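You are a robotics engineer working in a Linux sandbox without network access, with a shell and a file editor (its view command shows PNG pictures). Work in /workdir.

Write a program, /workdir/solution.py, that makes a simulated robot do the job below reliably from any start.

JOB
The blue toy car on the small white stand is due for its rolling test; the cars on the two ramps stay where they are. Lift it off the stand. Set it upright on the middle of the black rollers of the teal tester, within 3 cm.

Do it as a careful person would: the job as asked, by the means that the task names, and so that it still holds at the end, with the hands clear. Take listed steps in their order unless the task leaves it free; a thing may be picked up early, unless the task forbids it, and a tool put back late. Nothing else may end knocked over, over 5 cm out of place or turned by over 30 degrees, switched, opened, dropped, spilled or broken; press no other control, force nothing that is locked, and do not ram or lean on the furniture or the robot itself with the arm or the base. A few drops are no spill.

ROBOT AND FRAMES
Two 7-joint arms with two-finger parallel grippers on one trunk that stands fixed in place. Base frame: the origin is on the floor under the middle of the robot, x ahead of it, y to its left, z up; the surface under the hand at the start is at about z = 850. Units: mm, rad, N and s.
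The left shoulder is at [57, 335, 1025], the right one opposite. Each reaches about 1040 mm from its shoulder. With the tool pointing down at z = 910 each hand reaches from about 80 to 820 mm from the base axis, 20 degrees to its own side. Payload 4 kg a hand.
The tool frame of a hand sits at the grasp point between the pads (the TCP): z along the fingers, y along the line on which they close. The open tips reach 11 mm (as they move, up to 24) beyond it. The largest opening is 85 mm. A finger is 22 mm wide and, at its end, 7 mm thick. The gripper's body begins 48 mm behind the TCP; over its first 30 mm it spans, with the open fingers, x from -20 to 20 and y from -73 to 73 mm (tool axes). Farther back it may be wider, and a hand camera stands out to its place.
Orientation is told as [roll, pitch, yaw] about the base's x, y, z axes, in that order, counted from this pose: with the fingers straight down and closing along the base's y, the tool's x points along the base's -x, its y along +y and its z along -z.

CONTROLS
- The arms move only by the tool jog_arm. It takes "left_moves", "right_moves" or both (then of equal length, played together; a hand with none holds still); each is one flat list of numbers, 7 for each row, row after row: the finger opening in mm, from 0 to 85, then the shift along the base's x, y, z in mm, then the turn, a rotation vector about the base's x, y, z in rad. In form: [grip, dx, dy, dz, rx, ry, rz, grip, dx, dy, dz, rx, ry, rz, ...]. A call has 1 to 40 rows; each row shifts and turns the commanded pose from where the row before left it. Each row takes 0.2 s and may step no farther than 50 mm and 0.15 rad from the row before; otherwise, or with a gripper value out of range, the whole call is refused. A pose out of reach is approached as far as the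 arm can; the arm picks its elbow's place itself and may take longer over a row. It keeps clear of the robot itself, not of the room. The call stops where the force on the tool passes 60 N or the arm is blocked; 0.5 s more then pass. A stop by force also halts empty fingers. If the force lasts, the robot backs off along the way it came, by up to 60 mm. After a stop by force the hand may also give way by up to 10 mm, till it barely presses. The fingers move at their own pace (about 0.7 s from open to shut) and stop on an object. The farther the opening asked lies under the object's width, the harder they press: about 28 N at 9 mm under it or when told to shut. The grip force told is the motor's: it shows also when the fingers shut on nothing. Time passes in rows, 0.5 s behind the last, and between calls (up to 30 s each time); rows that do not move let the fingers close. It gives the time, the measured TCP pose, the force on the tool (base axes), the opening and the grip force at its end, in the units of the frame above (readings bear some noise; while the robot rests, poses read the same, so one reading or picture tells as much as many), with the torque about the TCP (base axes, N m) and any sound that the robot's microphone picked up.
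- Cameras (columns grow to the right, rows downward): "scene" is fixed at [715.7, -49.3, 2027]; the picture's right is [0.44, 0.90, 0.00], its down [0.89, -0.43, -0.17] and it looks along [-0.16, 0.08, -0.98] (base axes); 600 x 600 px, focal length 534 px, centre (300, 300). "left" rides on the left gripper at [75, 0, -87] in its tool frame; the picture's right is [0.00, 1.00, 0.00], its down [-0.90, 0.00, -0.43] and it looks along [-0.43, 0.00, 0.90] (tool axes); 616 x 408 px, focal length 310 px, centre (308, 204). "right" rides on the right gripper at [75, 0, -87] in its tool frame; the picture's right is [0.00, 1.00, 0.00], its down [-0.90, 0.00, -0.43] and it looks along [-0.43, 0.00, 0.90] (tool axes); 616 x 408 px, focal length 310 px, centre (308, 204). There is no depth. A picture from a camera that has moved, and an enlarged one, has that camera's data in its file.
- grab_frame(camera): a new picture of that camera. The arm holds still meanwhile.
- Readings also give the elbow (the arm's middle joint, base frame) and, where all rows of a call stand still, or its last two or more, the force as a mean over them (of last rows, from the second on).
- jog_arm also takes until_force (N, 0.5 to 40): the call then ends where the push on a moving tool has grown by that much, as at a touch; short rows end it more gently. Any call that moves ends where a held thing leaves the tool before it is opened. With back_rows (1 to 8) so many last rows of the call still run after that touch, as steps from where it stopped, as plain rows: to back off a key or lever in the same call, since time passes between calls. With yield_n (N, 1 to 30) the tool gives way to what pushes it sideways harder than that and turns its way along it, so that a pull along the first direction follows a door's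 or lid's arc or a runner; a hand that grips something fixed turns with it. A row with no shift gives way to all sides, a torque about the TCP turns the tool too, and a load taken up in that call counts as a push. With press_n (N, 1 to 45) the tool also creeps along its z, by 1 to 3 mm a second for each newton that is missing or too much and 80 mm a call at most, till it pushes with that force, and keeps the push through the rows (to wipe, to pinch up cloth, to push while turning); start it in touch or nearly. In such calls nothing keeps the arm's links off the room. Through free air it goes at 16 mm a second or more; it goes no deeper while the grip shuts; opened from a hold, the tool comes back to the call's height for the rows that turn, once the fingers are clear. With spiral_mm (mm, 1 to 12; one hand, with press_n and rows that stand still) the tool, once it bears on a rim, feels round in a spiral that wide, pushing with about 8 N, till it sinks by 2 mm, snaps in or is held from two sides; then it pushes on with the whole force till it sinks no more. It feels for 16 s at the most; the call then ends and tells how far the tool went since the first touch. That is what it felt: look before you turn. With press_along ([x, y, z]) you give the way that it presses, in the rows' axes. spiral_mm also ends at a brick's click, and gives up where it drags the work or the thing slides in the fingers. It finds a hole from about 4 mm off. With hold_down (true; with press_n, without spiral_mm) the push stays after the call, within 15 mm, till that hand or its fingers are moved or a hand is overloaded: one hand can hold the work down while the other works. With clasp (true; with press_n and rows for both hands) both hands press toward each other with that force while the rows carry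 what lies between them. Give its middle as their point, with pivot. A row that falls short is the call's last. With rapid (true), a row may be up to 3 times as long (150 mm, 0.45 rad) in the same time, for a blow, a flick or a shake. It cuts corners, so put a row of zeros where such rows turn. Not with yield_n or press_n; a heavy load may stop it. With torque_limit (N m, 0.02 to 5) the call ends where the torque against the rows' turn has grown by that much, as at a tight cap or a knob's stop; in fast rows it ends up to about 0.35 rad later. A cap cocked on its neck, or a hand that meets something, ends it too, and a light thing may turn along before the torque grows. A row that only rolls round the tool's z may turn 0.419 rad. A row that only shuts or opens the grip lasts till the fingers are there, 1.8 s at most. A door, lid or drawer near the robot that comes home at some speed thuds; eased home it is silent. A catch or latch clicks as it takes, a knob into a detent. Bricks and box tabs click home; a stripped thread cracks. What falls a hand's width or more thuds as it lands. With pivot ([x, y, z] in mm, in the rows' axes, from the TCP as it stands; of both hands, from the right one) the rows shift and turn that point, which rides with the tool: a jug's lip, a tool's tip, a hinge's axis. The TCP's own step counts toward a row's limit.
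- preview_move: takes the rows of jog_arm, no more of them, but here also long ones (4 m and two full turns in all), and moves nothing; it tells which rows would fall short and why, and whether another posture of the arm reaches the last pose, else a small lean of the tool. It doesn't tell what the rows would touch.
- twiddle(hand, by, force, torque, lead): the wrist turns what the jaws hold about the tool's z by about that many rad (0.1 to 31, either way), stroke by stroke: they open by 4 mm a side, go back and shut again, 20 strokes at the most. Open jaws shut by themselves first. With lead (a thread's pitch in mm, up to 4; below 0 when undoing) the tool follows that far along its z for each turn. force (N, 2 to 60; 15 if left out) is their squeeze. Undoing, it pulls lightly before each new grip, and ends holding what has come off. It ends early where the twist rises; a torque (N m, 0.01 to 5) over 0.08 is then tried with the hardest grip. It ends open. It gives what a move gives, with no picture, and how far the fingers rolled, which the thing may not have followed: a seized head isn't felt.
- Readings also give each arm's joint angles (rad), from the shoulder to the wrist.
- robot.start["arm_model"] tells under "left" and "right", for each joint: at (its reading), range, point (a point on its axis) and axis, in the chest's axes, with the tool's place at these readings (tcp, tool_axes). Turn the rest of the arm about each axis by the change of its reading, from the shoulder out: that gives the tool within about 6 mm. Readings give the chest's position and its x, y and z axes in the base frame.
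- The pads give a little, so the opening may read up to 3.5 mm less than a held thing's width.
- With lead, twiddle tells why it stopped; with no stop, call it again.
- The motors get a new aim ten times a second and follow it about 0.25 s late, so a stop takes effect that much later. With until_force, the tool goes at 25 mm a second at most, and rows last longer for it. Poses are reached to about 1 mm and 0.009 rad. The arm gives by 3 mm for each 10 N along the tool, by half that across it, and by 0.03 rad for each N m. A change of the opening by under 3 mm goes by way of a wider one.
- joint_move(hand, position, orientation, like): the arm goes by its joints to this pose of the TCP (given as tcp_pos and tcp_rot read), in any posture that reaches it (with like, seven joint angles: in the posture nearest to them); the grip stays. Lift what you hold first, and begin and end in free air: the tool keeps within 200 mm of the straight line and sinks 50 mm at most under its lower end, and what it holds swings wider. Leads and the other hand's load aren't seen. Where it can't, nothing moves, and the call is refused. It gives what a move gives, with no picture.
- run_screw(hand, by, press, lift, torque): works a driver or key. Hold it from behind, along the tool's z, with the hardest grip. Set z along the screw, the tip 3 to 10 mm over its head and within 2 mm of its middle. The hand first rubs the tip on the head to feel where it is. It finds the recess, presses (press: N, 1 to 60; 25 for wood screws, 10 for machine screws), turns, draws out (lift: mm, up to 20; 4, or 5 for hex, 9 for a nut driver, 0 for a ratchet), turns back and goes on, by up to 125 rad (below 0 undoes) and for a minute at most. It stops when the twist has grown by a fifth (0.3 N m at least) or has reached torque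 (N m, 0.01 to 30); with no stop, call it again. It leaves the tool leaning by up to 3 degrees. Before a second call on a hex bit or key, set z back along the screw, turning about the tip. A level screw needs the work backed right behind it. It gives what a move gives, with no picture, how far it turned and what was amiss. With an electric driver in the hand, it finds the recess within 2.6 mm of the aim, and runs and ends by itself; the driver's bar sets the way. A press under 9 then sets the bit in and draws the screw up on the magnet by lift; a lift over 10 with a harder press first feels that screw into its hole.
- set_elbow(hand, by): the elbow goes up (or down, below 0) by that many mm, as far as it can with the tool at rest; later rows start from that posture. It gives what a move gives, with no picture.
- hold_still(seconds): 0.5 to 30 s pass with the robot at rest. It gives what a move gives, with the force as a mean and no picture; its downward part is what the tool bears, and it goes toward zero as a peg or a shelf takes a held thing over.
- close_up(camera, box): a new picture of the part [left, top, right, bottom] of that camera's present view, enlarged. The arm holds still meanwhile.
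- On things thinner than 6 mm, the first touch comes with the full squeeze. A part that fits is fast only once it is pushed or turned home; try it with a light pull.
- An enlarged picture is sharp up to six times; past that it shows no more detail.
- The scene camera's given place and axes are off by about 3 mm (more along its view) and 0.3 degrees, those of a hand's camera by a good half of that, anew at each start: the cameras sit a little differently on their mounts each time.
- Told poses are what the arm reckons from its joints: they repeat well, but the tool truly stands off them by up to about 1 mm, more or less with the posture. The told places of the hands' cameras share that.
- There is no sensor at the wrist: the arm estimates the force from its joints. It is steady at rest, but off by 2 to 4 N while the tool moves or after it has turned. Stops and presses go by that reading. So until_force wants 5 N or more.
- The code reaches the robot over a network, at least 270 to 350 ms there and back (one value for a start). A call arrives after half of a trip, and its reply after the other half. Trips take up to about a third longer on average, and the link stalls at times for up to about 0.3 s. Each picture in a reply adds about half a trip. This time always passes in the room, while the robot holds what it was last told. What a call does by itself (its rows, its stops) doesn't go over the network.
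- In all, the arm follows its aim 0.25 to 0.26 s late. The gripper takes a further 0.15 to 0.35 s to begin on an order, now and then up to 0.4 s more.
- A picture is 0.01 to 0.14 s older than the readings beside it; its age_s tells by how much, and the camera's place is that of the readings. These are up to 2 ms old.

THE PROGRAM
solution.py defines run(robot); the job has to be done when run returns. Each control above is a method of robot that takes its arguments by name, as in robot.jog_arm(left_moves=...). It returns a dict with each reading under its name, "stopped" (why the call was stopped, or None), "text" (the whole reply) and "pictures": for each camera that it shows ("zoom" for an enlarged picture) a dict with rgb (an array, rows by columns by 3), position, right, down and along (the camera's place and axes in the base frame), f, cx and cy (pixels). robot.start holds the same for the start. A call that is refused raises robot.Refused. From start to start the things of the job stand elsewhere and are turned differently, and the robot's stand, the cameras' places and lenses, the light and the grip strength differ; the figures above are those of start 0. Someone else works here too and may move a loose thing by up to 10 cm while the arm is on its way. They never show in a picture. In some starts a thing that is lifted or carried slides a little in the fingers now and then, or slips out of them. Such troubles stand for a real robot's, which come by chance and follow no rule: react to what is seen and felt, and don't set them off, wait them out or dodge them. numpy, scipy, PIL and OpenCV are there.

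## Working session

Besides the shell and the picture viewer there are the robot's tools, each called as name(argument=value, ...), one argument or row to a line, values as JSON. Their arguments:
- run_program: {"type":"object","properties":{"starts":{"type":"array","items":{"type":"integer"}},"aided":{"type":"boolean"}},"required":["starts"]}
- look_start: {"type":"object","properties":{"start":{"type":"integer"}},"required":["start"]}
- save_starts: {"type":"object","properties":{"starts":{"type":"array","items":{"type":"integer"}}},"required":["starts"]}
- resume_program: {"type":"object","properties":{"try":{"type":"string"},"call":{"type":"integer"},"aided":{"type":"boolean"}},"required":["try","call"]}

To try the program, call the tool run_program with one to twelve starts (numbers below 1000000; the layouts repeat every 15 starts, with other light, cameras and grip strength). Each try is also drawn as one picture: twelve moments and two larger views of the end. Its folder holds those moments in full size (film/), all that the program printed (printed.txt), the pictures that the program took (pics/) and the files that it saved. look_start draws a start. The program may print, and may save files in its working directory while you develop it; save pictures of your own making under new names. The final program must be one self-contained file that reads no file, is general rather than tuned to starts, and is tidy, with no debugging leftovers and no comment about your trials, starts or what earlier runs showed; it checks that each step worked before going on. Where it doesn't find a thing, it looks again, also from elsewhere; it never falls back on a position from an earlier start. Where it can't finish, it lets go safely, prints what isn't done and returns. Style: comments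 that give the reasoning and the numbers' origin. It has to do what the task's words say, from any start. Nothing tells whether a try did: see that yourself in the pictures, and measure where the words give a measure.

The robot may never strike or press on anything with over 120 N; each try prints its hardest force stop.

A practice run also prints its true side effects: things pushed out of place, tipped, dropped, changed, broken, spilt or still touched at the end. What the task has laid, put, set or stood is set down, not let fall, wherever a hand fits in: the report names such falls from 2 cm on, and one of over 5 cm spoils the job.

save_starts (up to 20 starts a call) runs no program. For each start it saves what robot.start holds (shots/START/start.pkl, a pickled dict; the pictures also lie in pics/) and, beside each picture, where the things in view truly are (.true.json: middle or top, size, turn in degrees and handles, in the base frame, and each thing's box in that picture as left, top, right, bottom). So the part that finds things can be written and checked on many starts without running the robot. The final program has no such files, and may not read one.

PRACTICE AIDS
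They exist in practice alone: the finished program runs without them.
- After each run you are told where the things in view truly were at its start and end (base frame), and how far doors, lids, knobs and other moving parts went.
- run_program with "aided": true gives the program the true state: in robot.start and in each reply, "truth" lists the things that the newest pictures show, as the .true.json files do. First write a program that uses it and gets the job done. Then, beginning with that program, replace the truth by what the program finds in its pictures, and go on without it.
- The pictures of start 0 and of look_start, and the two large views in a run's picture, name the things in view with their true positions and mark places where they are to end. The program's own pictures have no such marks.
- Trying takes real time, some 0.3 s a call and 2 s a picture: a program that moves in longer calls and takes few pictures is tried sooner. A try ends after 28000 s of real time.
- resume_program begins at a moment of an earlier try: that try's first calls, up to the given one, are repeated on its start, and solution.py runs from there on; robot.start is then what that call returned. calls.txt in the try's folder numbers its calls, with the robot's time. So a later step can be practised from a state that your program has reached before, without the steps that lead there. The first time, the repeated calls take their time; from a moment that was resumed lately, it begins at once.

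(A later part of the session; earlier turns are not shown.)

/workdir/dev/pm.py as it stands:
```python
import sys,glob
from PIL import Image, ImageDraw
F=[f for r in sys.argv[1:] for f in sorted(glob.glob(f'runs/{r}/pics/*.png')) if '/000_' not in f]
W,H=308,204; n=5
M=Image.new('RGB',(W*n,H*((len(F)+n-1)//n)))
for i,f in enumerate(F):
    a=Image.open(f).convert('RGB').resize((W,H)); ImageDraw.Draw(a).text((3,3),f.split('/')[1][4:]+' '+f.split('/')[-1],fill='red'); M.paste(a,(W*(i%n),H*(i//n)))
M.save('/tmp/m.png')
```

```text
truly, at the start (base frame, mm): toy car middle [637.0, 192.0, 915.0], turned -35.0 degrees; tester rollers top [835.0, -115.0, 899.0], turned -90.0 degrees; bonnet screw middle [435.0, 762.0, 907.0], turned -90.0 degrees; front left wheel middle [423.0, 725.0, 878.0], turned to 0.1 degrees (shut 0.0, open 360.0); car roof middle [482.0, 761.0, 933.0], turned -90.0 degrees; toy car middle [469.0, 762.0, 904.0], turned -90.0 degrees; direction switch middle [666.0, -265.0, 1039.0], slid to -5.0 (shut -5.0, open 5.0); rear left wheel middle [522.0, 724.0, 894.0], turned to 0.1 degrees (shut 0.0, open 360.0); car roof middle [451.0, 15.0, 853.0], turned -80.0 degrees; front left wheel middle [585.0, 725.0, 905.0], turned to 0.3 degrees (shut 0.0, open 360.0); front left wheel middle [394.0, 863.0, 878.0], turned to 0.1 degrees (shut 0.0, open 360.0); bonnet screw middle [596.0, 762.0, 933.0], turned -90.0 degrees; cordless screwdriver middle [685.0, -265.0, 975.0], turned -90.0 degrees; car roof middle [454.0, 899.0, 933.0], turned -91.0 degrees; bonnet screw middle [407.0, 900.0, 907.0], turned -91.0 degrees; roof screw middle [460.0, 899.0, 935.0], turned -91.0 degrees
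truly, at the end (base frame, mm): toy car middle [835.0, -115.0, 934.0], turned -90.0 degrees; tester rollers top [835.0, -115.0, 899.0], turned -90.0 degrees; bonnet screw middle [802.0, -115.0, 942.0], turned -90.0 degrees; car roof middle [853.0, -115.0, 961.0], turned -90.0 degrees; roof screw middle [859.0, -115.0, 961.0], turned -90.0 degrees; front left wheel middle [786.0, -152.0, 916.0], turned to 1.8 degrees (shut 0.0, open 360.0); front right wheel middle [786.0, -78.0, 916.0], turned to 3.6 degrees (shut 0.0, open 360.0); first test roller middle [772.0, -115.0, 894.0], turned to -0.1 degrees (shut 0.0, open 360.0); second test roller middle [799.0, -115.0, 894.0], turned to 0.0 degrees (shut 0.0, open 360.0); cordless screwdriver middle [685.0, -265.0, 975.0], turned -90.0 degrees; stop button middle [669.0, -145.0, 887.0], slid to -0.0 (shut 0.0, open 3.0); start button middle [669.0, -85.0, 887.0], slid to -0.0 (shut 0.0, open 3.0); rear right wheel middle [886.0, -78.0, 916.0], turned to 1.9 degrees (shut 0.0, open 360.0); third test roller middle [872.0, -115.0, 894.0], turned to -0.0 degrees (shut 0.0, open 360.0); fourth test roller middle [899.0, -115.0, 894.0], turned to 0.1 degrees (shut 0.0, open 360.0); charging dock cord middle [883.0, -292.0, 855.0]
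truly, parts that move: front left wheel turns from 0 (shut) to 360 (open) degrees: 0.1 at the start, 0.1 to 0.1 on the way, 0.1 at the end; direction switch slides from -5 (shut) to 5 (open) mm: -5 at the start, -5 to -5 on the way, -5 at the end; rear left wheel turns from 0 (shut) to 360 (open) degrees: 0.1 at the start, 0.1 to 0.1 on the way, 0.1 at the end; front left wheel turns from 0 (shut) to 360 (open) degrees: 0.3 at the start, 0.3 to 0.3 on the way, 0.3 at the end; front left wheel turns from 0 (shut) to 360 (open) degrees: 0.1 at the start, 0.1 to 0.1 on the way, 0.1 at the end; stop button slides from 0 (shut) to 3 (open) mm: -0 at the start, -0 to -0 on the way, -0 at the end; start button slides from 0 (shut) to 3 (open) mm: -0 at the start, -0 to -0 on the way, -0 at the end; first test roller turns from 0 (shut) to 360 (open) degrees: 0 at the start, -0.1 to 0 on the way, -0.1 at the end
Done: the car stands on the rollers, 3 mm from their middle.

start 80: the program ran to its end; ended at 34 s after 20 calls; force stops 0; side effects: none; picture: runs/038_start80/film.png
truly, at the start (base frame, mm): toy car middle [587.0, 142.0, 915.0], turned -35.0 degrees; tester rollers top [785.0, -165.0, 899.0], turned -90.0 degrees; direction switch middle [615.0, -315.0, 1039.0], slid to -5.0 (shut -5.0, open 5.0); cordless screwdriver middle [635.0, -315.0, 975.0], turned -90.0 degrees; car roof middle [432.0, 711.0, 933.0], turned -90.0 degrees; roof screw middle [438.0, 711.0, 935.0], turned -90.0 degrees; bonnet screw middle [385.0, 712.0, 907.0], turned -90.0 degrees; spare screw middle [520.0, -276.0, 858.0], turned 10.0 degrees; front left wheel middle [373.0, 675.0, 878.0], turned to 0.1 degrees (shut 0.0, open 360.0); spare screw middle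 [539.0, -275.0, 858.0], turned -70.0 degrees; spare screw middle [530.0, -288.0, 859.0], turned -55.0 degrees; stop button middle [619.0, -195.0, 887.0], slid to -0.0 (shut 0.0, open 3.0); start button middle [619.0, -135.0, 887.0], slid to -0.0 (shut 0.0, open 3.0); parts tray middle [532.0, -300.0, 862.0], turned -92.0 degrees; spare screw middle [544.0, -288.0, 858.0], turned 15.0 degrees; spare screw middle [530.0, -306.0, 858.0], turned -130.0 degrees
truly, at the end (base frame, mm): toy car middle [785.0, -166.0, 934.0], turned -90.0 degrees; tester rollers top [785.0, -165.0, 899.0], turned -90.0 degrees; bonnet screw middle [752.0, -166.0, 942.0], turned -90.0 degrees; car roof middle [802.0, -166.0, 961.0], turned -90.0 degrees; roof screw middle [809.0, -166.0, 961.0], turned -90.0 degrees; front right wheel middle [736.0, -129.0, 916.0], turned to 16.4 degrees (shut 0.0, open 360.0); front left wheel middle [736.0, -202.0, 916.0], turned to 5.8 degrees (shut 0.0, open 360.0); first test roller middle [722.0, -165.0, 894.0], turned to -0.0 degrees (shut 0.0, open 360.0); second test roller middle [749.0, -165.0, 894.0], turned to 0.0 degrees (shut 0.0, open 360.0); cordless screwdriver middle [635.0, -315.0, 975.0], turned -90.0 degrees; start button middle [619.0, -135.0, 887.0], slid to -0.0 (shut 0.0, open 3.0); rear right wheel middle [836.0, -129.0, 916.0], turned to 0.2 degrees (shut 0.0, open 360.0); third test roller middle [822.0, -165.0, 894.0], turned to 0.0 degrees (shut 0.0, open 360.0); fourth test roller middle [849.0, -165.0, 894.0], turned to -0.0 degrees (shut 0.0, open 360.0); parts tray middle [532.0, -300.0, 862.0], turned -92.0 degrees; car roof middle [528.0, -36.0, 853.0], turned -80.0 degrees
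truly, parts that move: direction switch slides from -5 (shut) to 5 (open) mm: -5 at the start, -5 to -5 on the way, -5 at the end; front left wheel turns from 0 (shut) to 360 (open) degrees: 0.1 at the start, 0.1 to 5.8 on the way, 5.8 at the end; stop button slides from 0 (shut) to 3 (open) mm: -0 at the start, -0 to -0 on the way, -0 at the end; start button slides from 0 (shut) to 3 (open) mm: -0 at the start, -0 to -0 on the way, -0 at the end; first test roller turns from 0 (shut) to 360 (open) degrees: 0 at the start, 0 to 0 on the way, -0 at the end; second test roller turns from 0 (shut) to 360 (open) degrees: 0 at the start, 0 to 0 on the way, 0 at the end; third test roller turns from 0 (shut) to 360 (open) degrees: 0 at the start, 0 to 0 on the way, 0 at the end; fourth test roller turns from 0 (shut) to 360 (open) degrees: 0 at the start, 0 to 0 on the way, -0 at the end
Done: the car stands on the rollers, 4 mm from their middle.

start 81: the program ran to its end; ended at 38 s after 20 calls; force stops 0; side effects: none; picture: runs/038_start81/film.png
truly, at the start (base frame, mm): toy car middle [587.0, 142.0, 915.0], turned -35.0 degrees; tester rollers top [785.0, -165.0, 899.0], turned -90.0 degrees; car roof middle [597.0, 156.0, 941.0], turned -35.0 degrees; roof screw middle [601.0, 162.0, 942.0], turned -35.0 degrees; bonnet screw middle [568.0, 115.0, 923.0], turned -35.0 degrees; front right wheel middle [529.0, 123.0, 897.0], turned to 0.0 degrees (shut 0.0, open 360.0); rear right wheel middle [586.0, 205.0, 897.0], turned to 0.0 degrees (shut 0.0, open 360.0); front left wheel middle [589.0, 81.0, 897.0], turned to 0.0 degrees (shut 0.0, open 360.0); rear left wheel middle [646.0, 163.0, 897.0], turned to 0.0 degrees (shut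 0.0, open 360.0); car roof middle [425.0, -36.0, 853.0], turned -80.0 degrees; direction switch middle [615.0, -315.0, 1039.0], slid to -5.0 (shut -5.0, open 5.0); cordless screwdriver middle [635.0, -315.0, 975.0], turned -90.0 degrees; spare screw middle [520.0, -276.0, 858.0], turned 10.0 degrees; spare screw middle [530.0, -288.0, 859.0], turned -55.0 degrees; spare screw middle [539.0, -275.0, 858.0], turned -70.0 degrees; parts tray middle [532.0, -300.0, 862.0], turned -92.0 degrees
truly, at the end (base frame, mm): toy car middle [785.0, -165.0, 934.0], turned -90.0 degrees; tester rollers top [785.0, -165.0, 899.0], turned -90.0 degrees; bonnet screw middle [752.0, -165.0, 942.0], turned -90.0 degrees; car roof middle [803.0, -165.0, 961.0], turned -90.0 degrees; roof screw middle [809.0, -165.0, 961.0], turned -90.0 degrees; front left wheel middle [736.0, -202.0, 916.0], turned to 9.1 degrees (shut 0.0, open 360.0); front right wheel middle [736.0, -128.0, 916.0], turned to 8.9 degrees (shut 0.0, open 360.0); direction switch middle [615.0, -315.0, 1039.0], slid to -5.0 (shut -5.0, open 5.0); first test roller middle [722.0, -165.0, 894.0], turned to -0.0 degrees (shut 0.0, open 360.0); second test roller middle [749.0, -165.0, 894.0], turned to 0.0 degrees (shut 0.0, open 360.0); cordless screwdriver middle [635.0, -315.0, 975.0], turned -90.0 degrees; stop button middle [619.0, -195.0, 887.0], slid to -0.0 (shut 0.0, open 3.0); start button middle [619.0, -135.0, 887.0], slid to -0.0 (shut 0.0, open 3.0); rear right wheel middle [836.0, -129.0, 916.0], turned to 3.5 degrees (shut 0.0, open 360.0); third test roller middle [822.0, -165.0, 894.0], turned to -0.0 degrees (shut 0.0, open 360.0); fourth test roller middle [849.0, -165.0, 894.0], turned to 0.0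 degrees (shut 0.0, open 360.0)
truly, parts that move: front right wheel turns from 0 (shut) to 360 (open) degrees: 0 at the start, 0 to 8.9 on the way, 8.9 at the end; rear right wheel turns from 0 (shut) to 360 (open) degrees: 0 at the start, -0.8 to 3.5 on the way, 3.5 at the end; front left wheel turns from 0 (shut) to 360 (open) degrees: 0 at the start, 0 to 9.1 on the way, 9.1 at the end; rear left wheel turns from 0 (shut) to 360 (open) degrees: 0 at the start, -0.5 to 2.3 on the way, 2.3 at the end; direction switch slides from -5 (shut) to 5 (open) mm: -5 at the start, -5 to -5 on the way, -5 at the end; stop button slides from 0 (shut) to 3 (open) mm: -0 at the start, -0 to -0 on the way, -0 at the end; start button slides from 0 (shut) to 3 (open) mm: -0 at the start, -0 to -0 on the way, -0 at the end; first test roller turns from 0 (shut) to 360 (open) degrees: 0 at the start, 0 to 0 on the way, -0 at the end
Done: the car stands on the rollers, 3 mm from their middle.

start 82: the program ran to its end; ended at 37 s after 21 calls; force stops 0; side effects: none; picture: runs/038_start82/film.png
truly, at the start (base frame, mm): toy car middle [637.0, 192.0, 915.0], turned -35.0 degrees; tester rollers top [835.0, -115.0, 899.0], turned -90.0 degrees; direction switch middle [665.0, -265.0, 1039.0], slid to -5.0 (shut -5.0, open 5.0); spare screw middle [570.0, -226.0, 858.0], turned 10.0 degrees; spare screw middle [589.0, -225.0, 858.0], turned -70.0 degrees; spare screw middle [580.0, -238.0, 859.0], turned -55.0 degrees; car roof middle [610.0, -67.0, 853.0], turned -80.0 degrees; cordless screwdriver middle [685.0, -265.0, 975.0], turned -90.0 degrees; parts tray middle [582.0, -250.0, 862.0], turned -92.0 degrees; spare screw middle [594.0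, -238.0, 858.0], turned 15.0 degrees; spare screw middle [580.0, -256.0, 858.0], turned -130.0 degrees; stop button middle [669.0, -145.0, 887.0], slid to -0.0 (shut 0.0, open 3.0); start button middle [669.0, -85.0, 887.0], slid to -0.0 (shut 0.0, open 3.0); front right wheel middle [579.0, 173.0, 897.0], turned to 0.0 degrees (shut 0.0, open 360.0); bonnet screw middle [618.0, 165.0, 923.0], turned -35.0 degrees; car roof middle [647.0, 206.0, 941.0], turned -35.0 degrees
truly, at the end (base frame, mm): toy car middle [835.0, -115.0, 934.0], turned -90.0 degrees; bonnet screw middle [802.0, -115.0, 942.0], turned -90.0 degrees; car roof middle [852.0, -115.0, 961.0], turned -90.0 degrees; roof screw middle [859.0, -115.0, 961.0], turned -90.0 degrees; front right wheel middle [786.0, -78.0, 916.0], turned to 4.1 degrees (shut 0.0, open 360.0); front left wheel middle [786.0, -152.0, 916.0], turned to 5.9 degrees (shut 0.0, open 360.0); direction switch middle [665.0, -265.0, 1039.0], slid to -5.0 (shut -5.0, open 5.0); first test roller middle [772.0, -115.0, 894.0], turned to -0.0 degrees (shut 0.0, open 360.0); second test roller middle [799.0, -115.0, 894.0], turned to 0.0 degrees (shut 0.0, open 360.0); cordless screwdriver middle [685.0, -265.0, 975.0], turned -90.0 degrees; start button middle [669.0, -85.0, 887.0], slid to -0.0 (shut 0.0, open 3.0); stop button middle [669.0, -145.0, 887.0], slid to -0.0 (shut 0.0, open 3.0); rear right wheel middle [886.0, -78.0, 916.0], turned to 5.8 degrees (shut 0.0, open 360.0); third test roller middle [872.0, -115.0, 894.0], turned to -0.0 degrees (shut 0.0, open 360.0); fourth test roller middle [899.0, -115.0, 894.0], turned to 0.0 degrees (shut 0.0, open 360.0); car roof middle [610.0, -67.0, 853.0], turned -80.0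 degrees
truly, parts that move: direction switch slides from -5 (shut) to 5 (open) mm: -5 at the start, -5 to -5 on the way, -5 at the end; stop button slides from 0 (shut) to 3 (open) mm: -0 at the start, -0 to -0 on the way, -0 at the end; start button slides from 0 (shut) to 3 (open) mm: -0 at the start, -0 to -0 on the way, -0 at the end; front right wheel turns from 0 (shut) to 360 (open) degrees: 0 at the start, 0 to 4.1 on the way, 4.1 at the end; front left wheel turns from 0 (shut) to 360 (open) degrees: 0 at the start, 0 to 5.9 on the way, 5.9 at the end; first test roller turns from 0 (shut) to 360 (open) degrees: 0 at the start, 0 to 0 on the way, -0 at the end; second test roller turns from 0 (shut) to 360 (open) degrees: 0 at the start, 0 to 0 on the way, 0 at the end; third test roller turns from 0 (shut) to 360 (open) degrees: 0 at the start, 0 to 0 on the way, -0 at the end
Done: the car stands on the rollers, 3 mm from their middle.

start 83: the program ran to its end; ended at 34 s after 18 calls; force stops 0; side effects: none; picture: runs/038_start83/film.png
truly, at the start (base frame, mm): toy car middle [637.0, 92.0, 915.0], turned -35.0 degrees; tester rollers top [835.0, -215.0, 899.0], turned -90.0 degrees; car roof middle [482.0, 661.0, 933.0], turned -90.0 degrees; bonnet screw middle [435.0, 662.0, 907.0], turned -90.0 degrees; roof screw middle [488.0, 661.0, 935.0], turned -90.0 degrees; front left wheel middle [423.0, 625.0, 878.0], turned to 0.1 degrees (shut 0.0, open 360.0); toy car middle [469.0, 662.0, 904.0], turned -90.0 degrees; rear left wheel middle [522.0, 624.0, 894.0], turned to 0.1 degrees (shut 0.0, open 360.0); front left wheel middle [394.0, 763.0, 878.0], turned to 0.1 degrees (shut 0.0, open 360.0); car roof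 middle [454.0, 799.0, 933.0], turned -91.0 degrees; roof screw middle [460.0, 799.0, 935.0], turned -91.0 degrees; bonnet screw middle [407.0, 800.0, 907.0], turned -91.0 degrees; front left wheel middle [585.0, 625.0, 905.0], turned to 0.3 degrees (shut 0.0, open 360.0); bonnet screw middle [596.0, 662.0, 933.0], turned -90.0 degrees; rear left wheel middle [493.0, 762.0, 894.0], turned to 0.1 degrees (shut 0.0, open 360.0); toy car middle [441.0, 799.0, 904.0], turned -91.0 degrees
truly, at the end (base frame, mm): toy car middle [835.0, -216.0, 934.0], turned -90.0 degrees; bonnet screw middle [802.0, -216.0, 942.0], turned -90.0 degrees; car roof middle [852.0, -216.0, 961.0], turned -90.0 degrees; roof screw middle [859.0, -216.0, 961.0], turned -90.0 degrees; front right wheel middle [786.0, -179.0, 916.0], turned to 6.8 degrees (shut 0.0, open 360.0); front left wheel middle [786.0, -253.0, 916.0], turned to 7.0 degrees (shut 0.0, open 360.0); first test roller middle [772.0, -215.0, 894.0], turned to -0.0 degrees (shut 0.0, open 360.0); second test roller middle [799.0, -215.0, 894.0], turned to 0.0 degrees (shut 0.0, open 360.0); cordless screwdriver middle [685.0, -365.0, 975.0], turned -90.0 degrees; rear right wheel middle [886.0, -179.0, 916.0], turned to 6.1 degrees (shut 0.0, open 360.0); third test roller middle [872.0, -215.0, 894.0], turned to -0.0 degrees (shut 0.0, open 360.0); fourth test roller middle [899.0, -215.0, 894.0], turned to 0.0 degrees (shut 0.0, open 360.0); car roof middle [675.0, -85.0, 853.0], turned -80.0 degrees; car roof middle [482.0, 661.0, 933.0], turned -90.0 degrees; bonnet screw middle [435.0, 662.0, 907.0], turned -90.0 degrees; roof screw middle [488.0, 661.0, 935.0], turned -90.0 degrees
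truly, parts that move: front left wheel turns from 0 (shut) to 360 (open) degrees: 0.1 at the start, 0.1 to 0.1 on the way, 0.1 at the end; rear left wheel turns from 0 (shut) to 360 (open) degrees: 0.1 at the start, 0.1 to 0.1 on the way, 0.1 at the end; front left wheel turns from 0 (shut) to 360 (open) degrees: 0.1 at the start, 0.1 to 0.1 on the way, 0.1 at the end; front left wheel turns from 0 (shut) to 360 (open) degrees: 0.3 at the start, 0.3 to 0.3 on the way, 0.3 at the end; rear left wheel turns from 0 (shut) to 360 (open) degrees: 0.1 at the start, 0.1 to 0.1 on the way, 0.1 at the end; start button slides from 0 (shut) to 3 (open) mm: -0 at the start, -0 to -0 on the way, -0 at the end; stop button slides from 0 (shut) to 3 (open) mm: -0 at the start, -0 to -0 on the way, -0 at the end; first test roller turns from 0 (shut) to 360 (open) degrees: 0 at the start, 0 to 0 on the way, -0 at the end
Done: the car stands on the rollers, 3 mm from their middle.

start 84: the program ran to its end; ended at 37 s after 21 calls; force stops 0; side effects: none; picture: runs/038_start84/film.png
truly, at the start (base frame, mm): toy car middle [587.0, 142.0, 915.0], turned -35.0 degrees; tester rollers top [785.0, -165.0, 899.0], turned -90.0 degrees; car roof middle [597.0, 156.0, 941.0], turned -35.0 degrees; front right wheel middle [529.0, 123.0, 897.0], turned to 0.0 degrees (shut 0.0, open 360.0); roof screw middle [601.0, 162.0, 942.0], turned -35.0 degrees; bonnet screw middle [568.0, 115.0, 923.0], turned -35.0 degrees; direction switch middle [615.0, -315.0, 1039.0], slid to -5.0 (shut -5.0, open 5.0); rear right wheel middle [586.0, 205.0, 897.0], turned to 0.0 degrees (shut 0.0, open 360.0); front left wheel middle [589.0, 81.0, 897.0], turned to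 0.0 degrees (shut 0.0, open 360.0); cordless screwdriver middle [635.0, -315.0, 975.0], turned -90.0 degrees; rear left wheel middle [646.0, 163.0, 897.0], turned to 0.0 degrees (shut 0.0, open 360.0); car roof middle [560.0, -185.0, 853.0], turned -80.0 degrees; start button middle [619.0, -135.0, 887.0], slid to -0.0 (shut 0.0, open 3.0); stop button middle [619.0, -195.0, 887.0], slid to -0.0 (shut 0.0, open 3.0); spare screw middle [520.0, -276.0, 858.0], turned 10.0 degrees; spare screw middle [539.0, -275.0, 858.0], turned -70.0 degrees
truly, at the end (base frame, mm): toy car middle [785.0, -165.0, 934.0], turned -90.0 degrees; bonnet screw middle [752.0, -165.0, 942.0], turned -90.0 degrees; car roof middle [803.0, -165.0, 961.0], turned -90.0 degrees; roof screw middle [809.0, -165.0, 961.0], turned -90.0 degrees; front right wheel middle [736.0, -128.0, 916.0], turned to 6.3 degrees (shut 0.0, open 360.0); front left wheel middle [736.0, -202.0, 916.0], turned to 3.8 degrees (shut 0.0, open 360.0); direction switch middle [615.0, -315.0, 1039.0], slid to -5.0 (shut -5.0, open 5.0); first test roller middle [722.0, -165.0, 894.0], turned to -0.0 degrees (shut 0.0, open 360.0); second test roller middle [749.0, -165.0, 894.0], turned to 0.0 degrees (shut 0.0, open 360.0); cordless screwdriver middle [635.0, -315.0, 975.0], turned -90.0 degrees; start button middle [619.0, -135.0, 887.0], slid to -0.0 (shut 0.0, open 3.0); stop button middle [619.0, -195.0, 887.0], slid to -0.0 (shut 0.0, open 3.0); rear right wheel middle [836.0, -129.0, 916.0], turned to 4.3 degrees (shut 0.0, open 360.0); third test roller middle [822.0, -165.0, 894.0], turned to -0.0 degrees (shut 0.0, open 360.0); fourth test roller middle [849.0, -165.0, 894.0], turned to 0.0 degrees (shut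 0.0, open 360.0); car roof middle [560.0, -185.0, 853.0], turned -80.0 degrees
truly, parts that move: front right wheel turns from 0 (shut) to 360 (open) degrees: 0 at the start, 0 to 6.3 on the way, 6.3 at the end; direction switch slides from -5 (shut) to 5 (open) mm: -5 at the start, -5 to -5 on the way, -5 at the end; rear right wheel turns from 0 (shut) to 360 (open) degrees: 0 at the start, 0 to 4.3 on the way, 4.3 at the end; front left wheel turns from 0 (shut) to 360 (open) degrees: 0 at the start, 0 to 3.8 on the way, 3.8 at the end; rear left wheel turns from 0 (shut) to 360 (open) degrees: 0 at the start, 0 to 3.2 on the way, 3.2 at the end; start button slides from 0 (shut) to 3 (open) mm: -0 at the start, -0 to -0 on the way, -0 at the end; stop button slides from 0 (shut) to 3 (open) mm: -0 at the start, -0 to -0 on the way, -0 at the end; first test roller turns from 0 (shut) to 360 (open) degrees: 0 at the start, 0 to 0 on the way, -0 at the end
Done: the car stands on the rollers, 2 mm from their middle.

start 85: the program ran to its end; ended at 35 s after 20 calls; force stops 0; side effects: none; picture: runs/038_start85/film.png
truly, at the start (base frame, mm): toy car middle [637.0, 92.0, 915.0], turned -35.0 degrees; tester rollers top [835.0, -215.0, 899.0], turned -90.0 degrees; car roof middle [482.0, 661.0, 933.0], turned -90.0 degrees; bonnet screw middle [435.0, 662.0, 907.0], turned -90.0 degrees; roof screw middle [488.0, 661.0, 935.0], turned -90.0 degrees; front left wheel middle [423.0, 625.0, 878.0], turned to 0.1 degrees (shut 0.0, open 360.0); toy car middle [469.0, 661.0, 904.0], turned -90.0 degrees; rear left wheel middle [522.0, 624.0, 894.0], turned to 0.1 degrees (shut 0.0, open 360.0); spare screw middle [580.0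, -338.0, 859.0], turned -55.0 degrees; spare screw middle [589.0, -325.0, 858.0], turned -70.0 degrees; parts tray middle [582.0, -350.0, 862.0], turned -92.0 degrees; spare screw middle [580.0, -356.0, 858.0], turned -130.0 degrees; spare screw middle [594.0, -338.0, 858.0], turned 15.0 degrees; cordless screwdriver middle [685.0, -365.0, 975.0], turned -90.0 degrees; front left wheel middle [395.0, 763.0, 878.0], turned to 0.1 degrees (shut 0.0, open 360.0); car roof middle [454.0, 799.0, 933.0], turned -91.0 degrees
truly, at the end (base frame, mm): toy car middle [835.0, -215.0, 934.0], turned -90.0 degrees; bonnet screw middle [802.0, -215.0, 942.0], turned -90.0 degrees; car roof middle [852.0, -215.0, 961.0], turned -90.0 degrees; roof screw middle [859.0, -215.0, 961.0], turned -90.0 degrees; front right wheel middle [786.0, -178.0, 916.0], turned to 8.6 degrees (shut 0.0, open 360.0); front left wheel middle [786.0, -252.0, 916.0], turned to 3.1 degrees (shut 0.0, open 360.0); first test roller middle [772.0, -215.0, 894.0], turned to 0.1 degrees (shut 0.0, open 360.0); second test roller middle [799.0, -215.0, 894.0], turned to 0.0 degrees (shut 0.0, open 360.0); cordless screwdriver middle [685.0, -365.0, 975.0], turned -90.0 degrees; start button middle [669.0, -185.0, 887.0], slid to -0.0 (shut 0.0, open 3.0); rear right wheel middle [886.0, -178.0, 916.0], turned to -0.4 degrees (shut 0.0, open 360.0); third test roller middle [872.0, -215.0, 894.0], turned to -0.0 degrees (shut 0.0, open 360.0); fourth test roller middle [899.0, -215.0, 894.0], turned to 0.0 degrees (shut 0.0, open 360.0); car roof middle [645.0, -86.0, 853.0], turned -80.0 degrees; car roof middle [482.0, 661.0, 933.0], turned -90.0 degrees; bonnet screw middle [435.0, 662.0, 907.0], turned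 -90.0 degrees
truly, parts that move: front left wheel turns from 0 (shut) to 360 (open) degrees: 0.1 at the start, 0.1 to 0.1 on the way, 0.1 at the end; rear left wheel turns from 0 (shut) to 360 (open) degrees: 0.1 at the start, 0.1 to 0.1 on the way, 0.1 at the end; front left wheel turns from 0 (shut) to 360 (open) degrees: 0.1 at the start, 0.1 to 0.1 on the way, 0.1 at the end; stop button slides from 0 (shut) to 3 (open) mm: -0 at the start, -0 to -0 on the way, -0 at the end; start button slides from 0 (shut) to 3 (open) mm: -0 at the start, -0 to -0 on the way, -0 at the end; first test roller turns from 0 (shut) to 360 (open) degrees: 0 at the start, 0 to 0.1 on the way, 0.1 at the end; second test roller turns from 0 (shut) to 360 (open) degrees: 0 at the start, 0 to 0 on the way, 0 at the end; third test roller turns from 0 (shut) to 360 (open) degrees: 0 at the start, 0 to 0 on the way, -0 at the end
Done: the car stands on the rollers, 4 mm from their middle.

start 86: the program ran to its end; ended at 38 s after 21 calls; force stops 0; side effects: none; picture: runs/038_start86/film.png
truly, at the start (base frame, mm): toy car middle [587.0, 92.0, 915.0], turned -35.0 degrees; tester rollers top [785.0, -215.0, 899.0], turned -90.0 degrees; car roof middle [597.0, 106.0, 941.0], turned -35.0 degrees; roof screw middle [601.0, 112.0, 942.0], turned -35.0 degrees; bonnet screw middle [568.0, 65.0, 923.0], turned -35.0 degrees; front right wheel middle [529.0, 73.0, 897.0], turned to 0.0 degrees (shut 0.0, open 360.0); rear right wheel middle [586.0, 155.0, 897.0], turned to 0.0 degrees (shut 0.0, open 360.0); front left wheel middle [589.0, 31.0, 897.0], turned to 0.0 degrees (shut 0.0, open 360.0); rear left wheel middle [646.0, 113.0, 897.0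], turned to 0.0 degrees (shut 0.0, open 360.0); direction switch middle [615.0, -365.0, 1039.0], slid to -5.0 (shut -5.0, open 5.0); car roof middle [560.0, -153.0, 853.0], turned -80.0 degrees; spare screw middle [520.0, -326.0, 858.0], turned 10.0 degrees; start button middle [619.0, -185.0, 887.0], slid to -0.0 (shut 0.0, open 3.0); cordless screwdriver middle [635.0, -365.0, 975.0], turned -90.0 degrees; spare screw middle [530.0, -338.0, 859.0], turned -55.0 degrees; spare screw middle [539.0, -325.0, 858.0], turned -70.0 degrees
truly, at the end (base frame, mm): toy car middle [785.0, -214.0, 934.0], turned -90.0 degrees; tester rollers top [785.0, -215.0, 899.0], turned -90.0 degrees; bonnet screw middle [752.0, -214.0, 942.0], turned -90.0 degrees; car roof middle [802.0, -214.0, 961.0], turned -90.0 degrees; roof screw middle [809.0, -214.0, 961.0], turned -90.0 degrees; front right wheel middle [736.0, -177.0, 916.0], turned to 4.4 degrees (shut 0.0, open 360.0); front left wheel middle [736.0, -251.0, 916.0], turned to 4.3 degrees (shut 0.0, open 360.0); direction switch middle [615.0, -365.0, 1039.0], slid to -5.0 (shut -5.0, open 5.0); first test roller middle [722.0, -215.0, 894.0], turned to 0.1 degrees (shut 0.0, open 360.0); second test roller middle [749.0, -215.0, 894.0], turned to 0.0 degrees (shut 0.0, open 360.0); cordless screwdriver middle [635.0, -365.0, 975.0], turned -90.0 degrees; start button middle [619.0, -185.0, 887.0], slid to -0.0 (shut 0.0, open 3.0); stop button middle [619.0, -245.0, 887.0], slid to -0.0 (shut 0.0, open 3.0); rear right wheel middle [836.0, -177.0, 916.0], turned to 1.4 degrees (shut 0.0, open 360.0); rear left wheel middle [836.0, -251.0, 916.0], turned to 1.1 degrees (shut 0.0, open 360.0); third test roller middle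 [822.0, -215.0, 894.0], turned to -0.0 degrees (shut 0.0, open 360.0)
truly, parts that move: front right wheel turns from 0 (shut) to 360 (open) degrees: 0 at the start, 0 to 4.4 on the way, 4.4 at the end; rear right wheel turns from 0 (shut) to 360 (open) degrees: 0 at the start, 0 to 1.4 on the way, 1.4 at the end; front left wheel turns from 0 (shut) to 360 (open) degrees: 0 at the start, 0 to 4.3 on the way, 4.3 at the end; rear left wheel turns from 0 (shut) to 360 (open) degrees: 0 at the start, 0 to 1.1 on the way, 1.1 at the end; direction switch slides from -5 (shut) to 5 (open) mm: -5 at the start, -5 to -5 on the way, -5 at the end; start button slides from 0 (shut) to 3 (open) mm: -0 at the start, -0 to -0 on the way, -0 at the end; stop button slides from 0 (shut) to 3 (open) mm: -0 at the start, -0 to -0 on the way, -0 at the end; first test roller turns from 0 (shut) to 360 (open) degrees: 0 at the start, 0 to 0.1 on the way, 0.1 at the end
Done: the car stands on the rollers, 4 mm from their middle.

start 87: the program ran to its end; ended at 58 s after 34 calls; force stops 0; side effects: none; picture: runs/038_start87/film.png
truly, at the start (base frame, mm): toy car middle [587.0, 192.0, 915.0], turned -35.0 degrees; tester rollers top [785.0, -115.0, 899.0], turned -90.0 degrees; direction switch middle [615.0, -265.0, 1039.0], slid to -5.0 (shut -5.0, open 5.0); cordless screwdriver middle [635.0, -265.0, 975.0], turned -90.0 degrees; spare screw middle [520.0, -226.0, 858.0], turned 10.0 degrees; spare screw middle [530.0, -238.0, 859.0], turned -55.0 degrees; spare screw middle [539.0, -225.0, 858.0], turned -70.0 degrees; parts tray middle [532.0, -250.0, 862.0], turned -92.0 degrees; spare screw middle [530.0, -256.0, 858.0], turned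 -130.0 degrees; spare screw middle [544.0, -238.0, 858.0], turned 15.0 degrees; stop button middle [619.0, -145.0, 887.0], slid to -0.0 (shut 0.0, open 3.0); start button middle [619.0, -85.0, 887.0], slid to -0.0 (shut 0.0, open 3.0); spare wheel middle [558.0, -365.0, 860.0], turned -82.0 degrees; front right wheel middle [529.0, 173.0, 897.0], turned to 0.0 degrees (shut 0.0, open 360.0); spare wheel middle [557.0, -403.0, 860.0], turned -47.0 degrees; bonnet screw middle [568.0, 165.0, 923.0], turned -35.0 degrees
truly, at the end (base frame, mm): toy car middle [785.0, -114.0, 934.0], turned -90.0 degrees; bonnet screw middle [752.0, -114.0, 942.0], turned -90.0 degrees; car roof middle [803.0, -115.0, 961.0], turned -90.0 degrees; roof screw middle [809.0, -115.0, 961.0], turned -90.0 degrees; front left wheel middle [736.0, -151.0, 916.0], turned to 4.6 degrees (shut 0.0, open 360.0); front right wheel middle [736.0, -77.0, 916.0], turned to 8.5 degrees (shut 0.0, open 360.0); direction switch middle [615.0, -265.0, 1039.0], slid to -5.0 (shut -5.0, open 5.0); first test roller middle [722.0, -115.0, 894.0], turned to -0.1 degrees (shut 0.0, open 360.0); second test roller middle [749.0, -115.0, 894.0], turned to 0.0 degrees (shut 0.0, open 360.0); cordless screwdriver middle [635.0, -265.0, 975.0], turned -90.0 degrees; start button middle [619.0, -85.0, 887.0], slid to -0.0 (shut 0.0, open 3.0); stop button middle [619.0, -145.0, 887.0], slid to -0.0 (shut 0.0, open 3.0); rear right wheel middle [836.0, -78.0, 916.0], turned to 7.3 degrees (shut 0.0, open 360.0); third test roller middle [822.0, -115.0, 894.0], turned to -0.0 degrees (shut 0.0, open 360.0); fourth test roller middle [849.0, -115.0, 894.0], turned to -0.1 degrees (shut 0.0, open 360.0); car roof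 middle [617.0, 14.0, 853.0], turned -80.0 degrees
truly, parts that move: direction switch slides from -5 (shut) to 5 (open) mm: -5 at the start, -5 to -5 on the way, -5 at the end; stop button slides from 0 (shut) to 3 (open) mm: -0 at the start, -0 to -0 on the way, -0 at the end; start button slides from 0 (shut) to 3 (open) mm: -0 at the start, -0 to -0 on the way, -0 at the end; front right wheel turns from 0 (shut) to 360 (open) degrees: 0 at the start, 0 to 8.5 on the way, 8.5 at the end; first test roller turns from 0 (shut) to 360 (open) degrees: 0 at the start, -0.1 to 0 on the way, -0.1 at the end; second test roller turns from 0 (shut) to 360 (open) degrees: 0 at the start, 0 to 0 on the way, 0 at the end; third test roller turns from 0 (shut) to 360 (open) degrees: 0 at the start, 0 to 0 on the way, -0 at the end; fourth test roller turns from 0 (shut) to 360 (open) degrees: 0 at the start, -0.1 to 0 on the way, -0.1 at the end
The car is not on the rollers yet; going on from where it is now.
Done: the car stands on the rollers, 3 mm from their middle.
```

```bash
cd /workdir && export OMP_NUM_THREADS=1; python dev/pm.py 038_start87; tr '\n' ';' < runs/038_start87/calls.txt; cmp solution.py dev/main_v7.py && echo " same"
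```

```text
1 0.9 s preview_move;2 3.9 s jog_arm;3 4.2 s preview_move;4 6.9 s jog_arm;5 7.3 s grab_frame;6 7.9 s preview_move;7 11.4 s jog_arm;8 11.8 s grab_frame;9 14.2 s jog_arm;10 14.6 s grab_frame;11 18.3 s jog_arm;12 20.2 s jog_arm;13 22.3 s jog_arm;14 23.9 s jog_arm;15 25.6 s jog_arm;16 28.1 s jog_arm;17 29.5 s jog_arm;18 30.0 s grab_frame;19 30.8 s preview_move;20 32.0 s jog_arm;21 32.4 s grab_frame;22 34.9 s jog_arm;23 35.2 s grab_frame;24 38.8 s jog_arm;25 40.8 s jog_arm;26 42.2 s jog_arm;27 42.6 s grab_frame;28 47.1 s jog_arm;29 47.5 s grab_frame;30 50.5 s jog_arm;31 51.9 s jog_arm;32 54.5 s jog_arm;33 57.0 s jog_arm;34 57.3 s grab_frame; same
```

View /tmp/m.png

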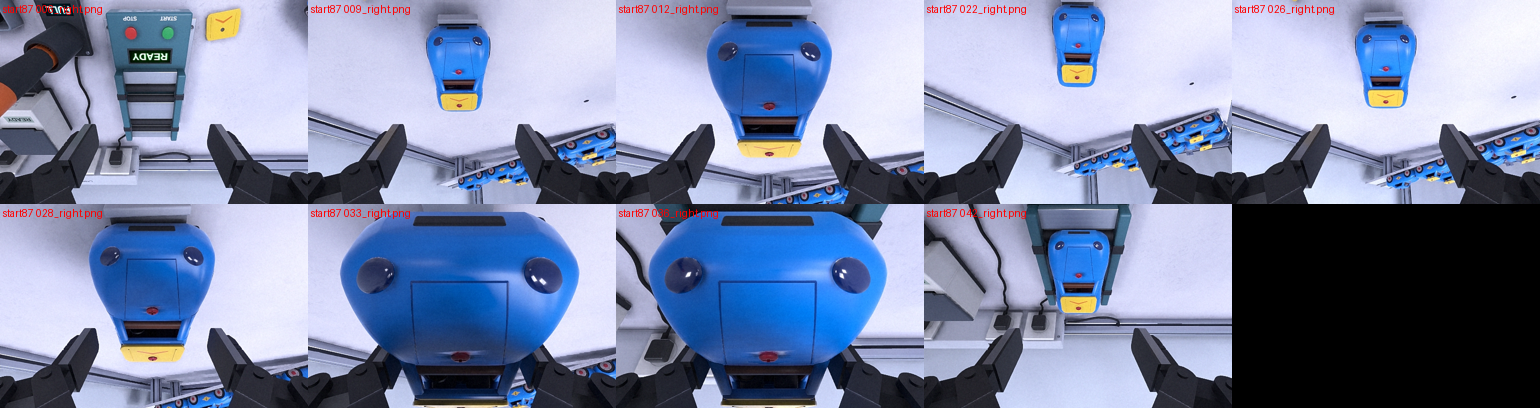

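View /workdir/runs/038_start87/film.png

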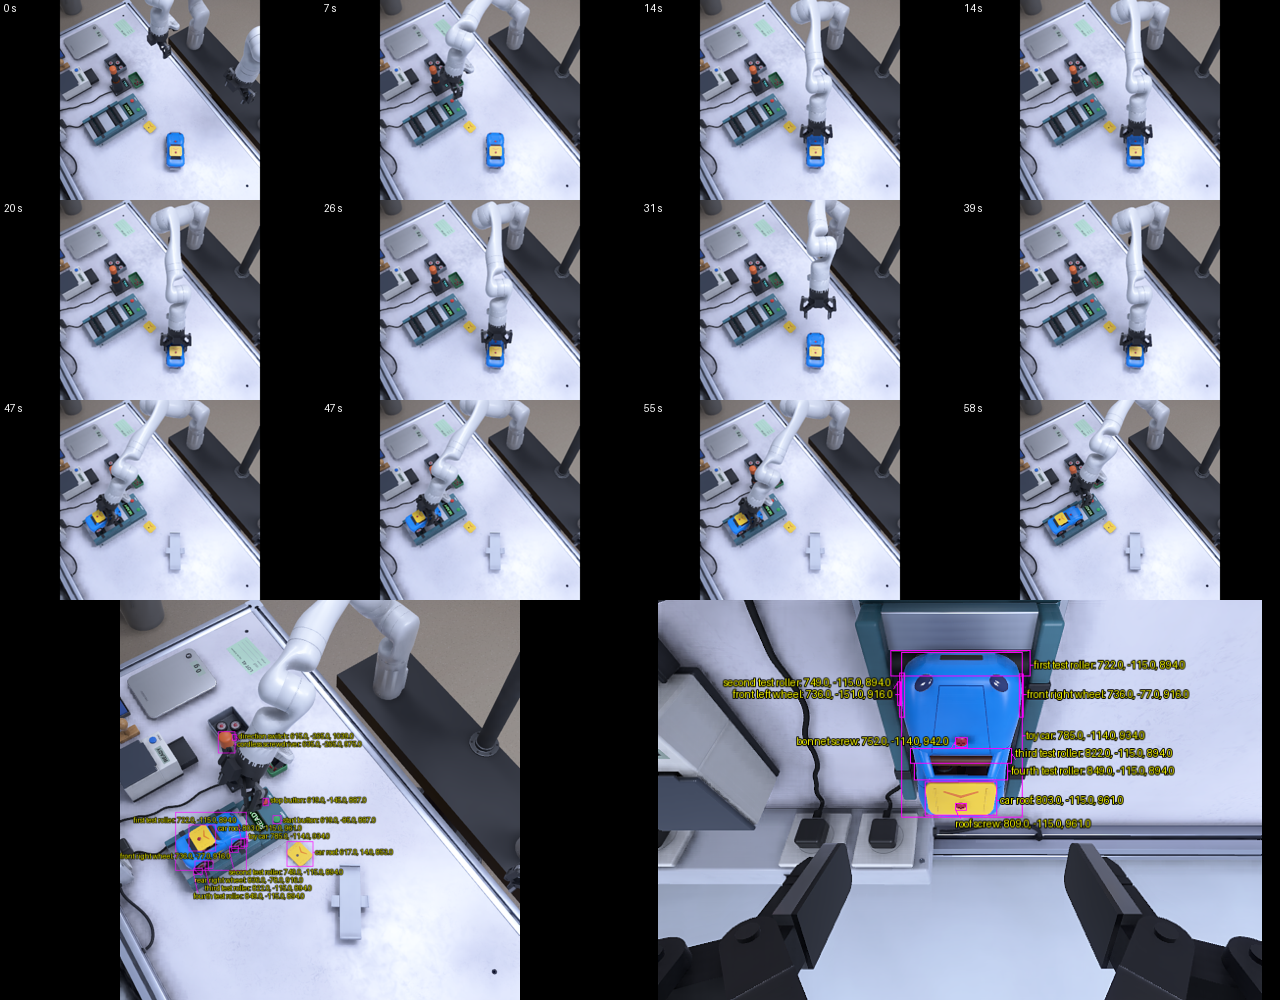

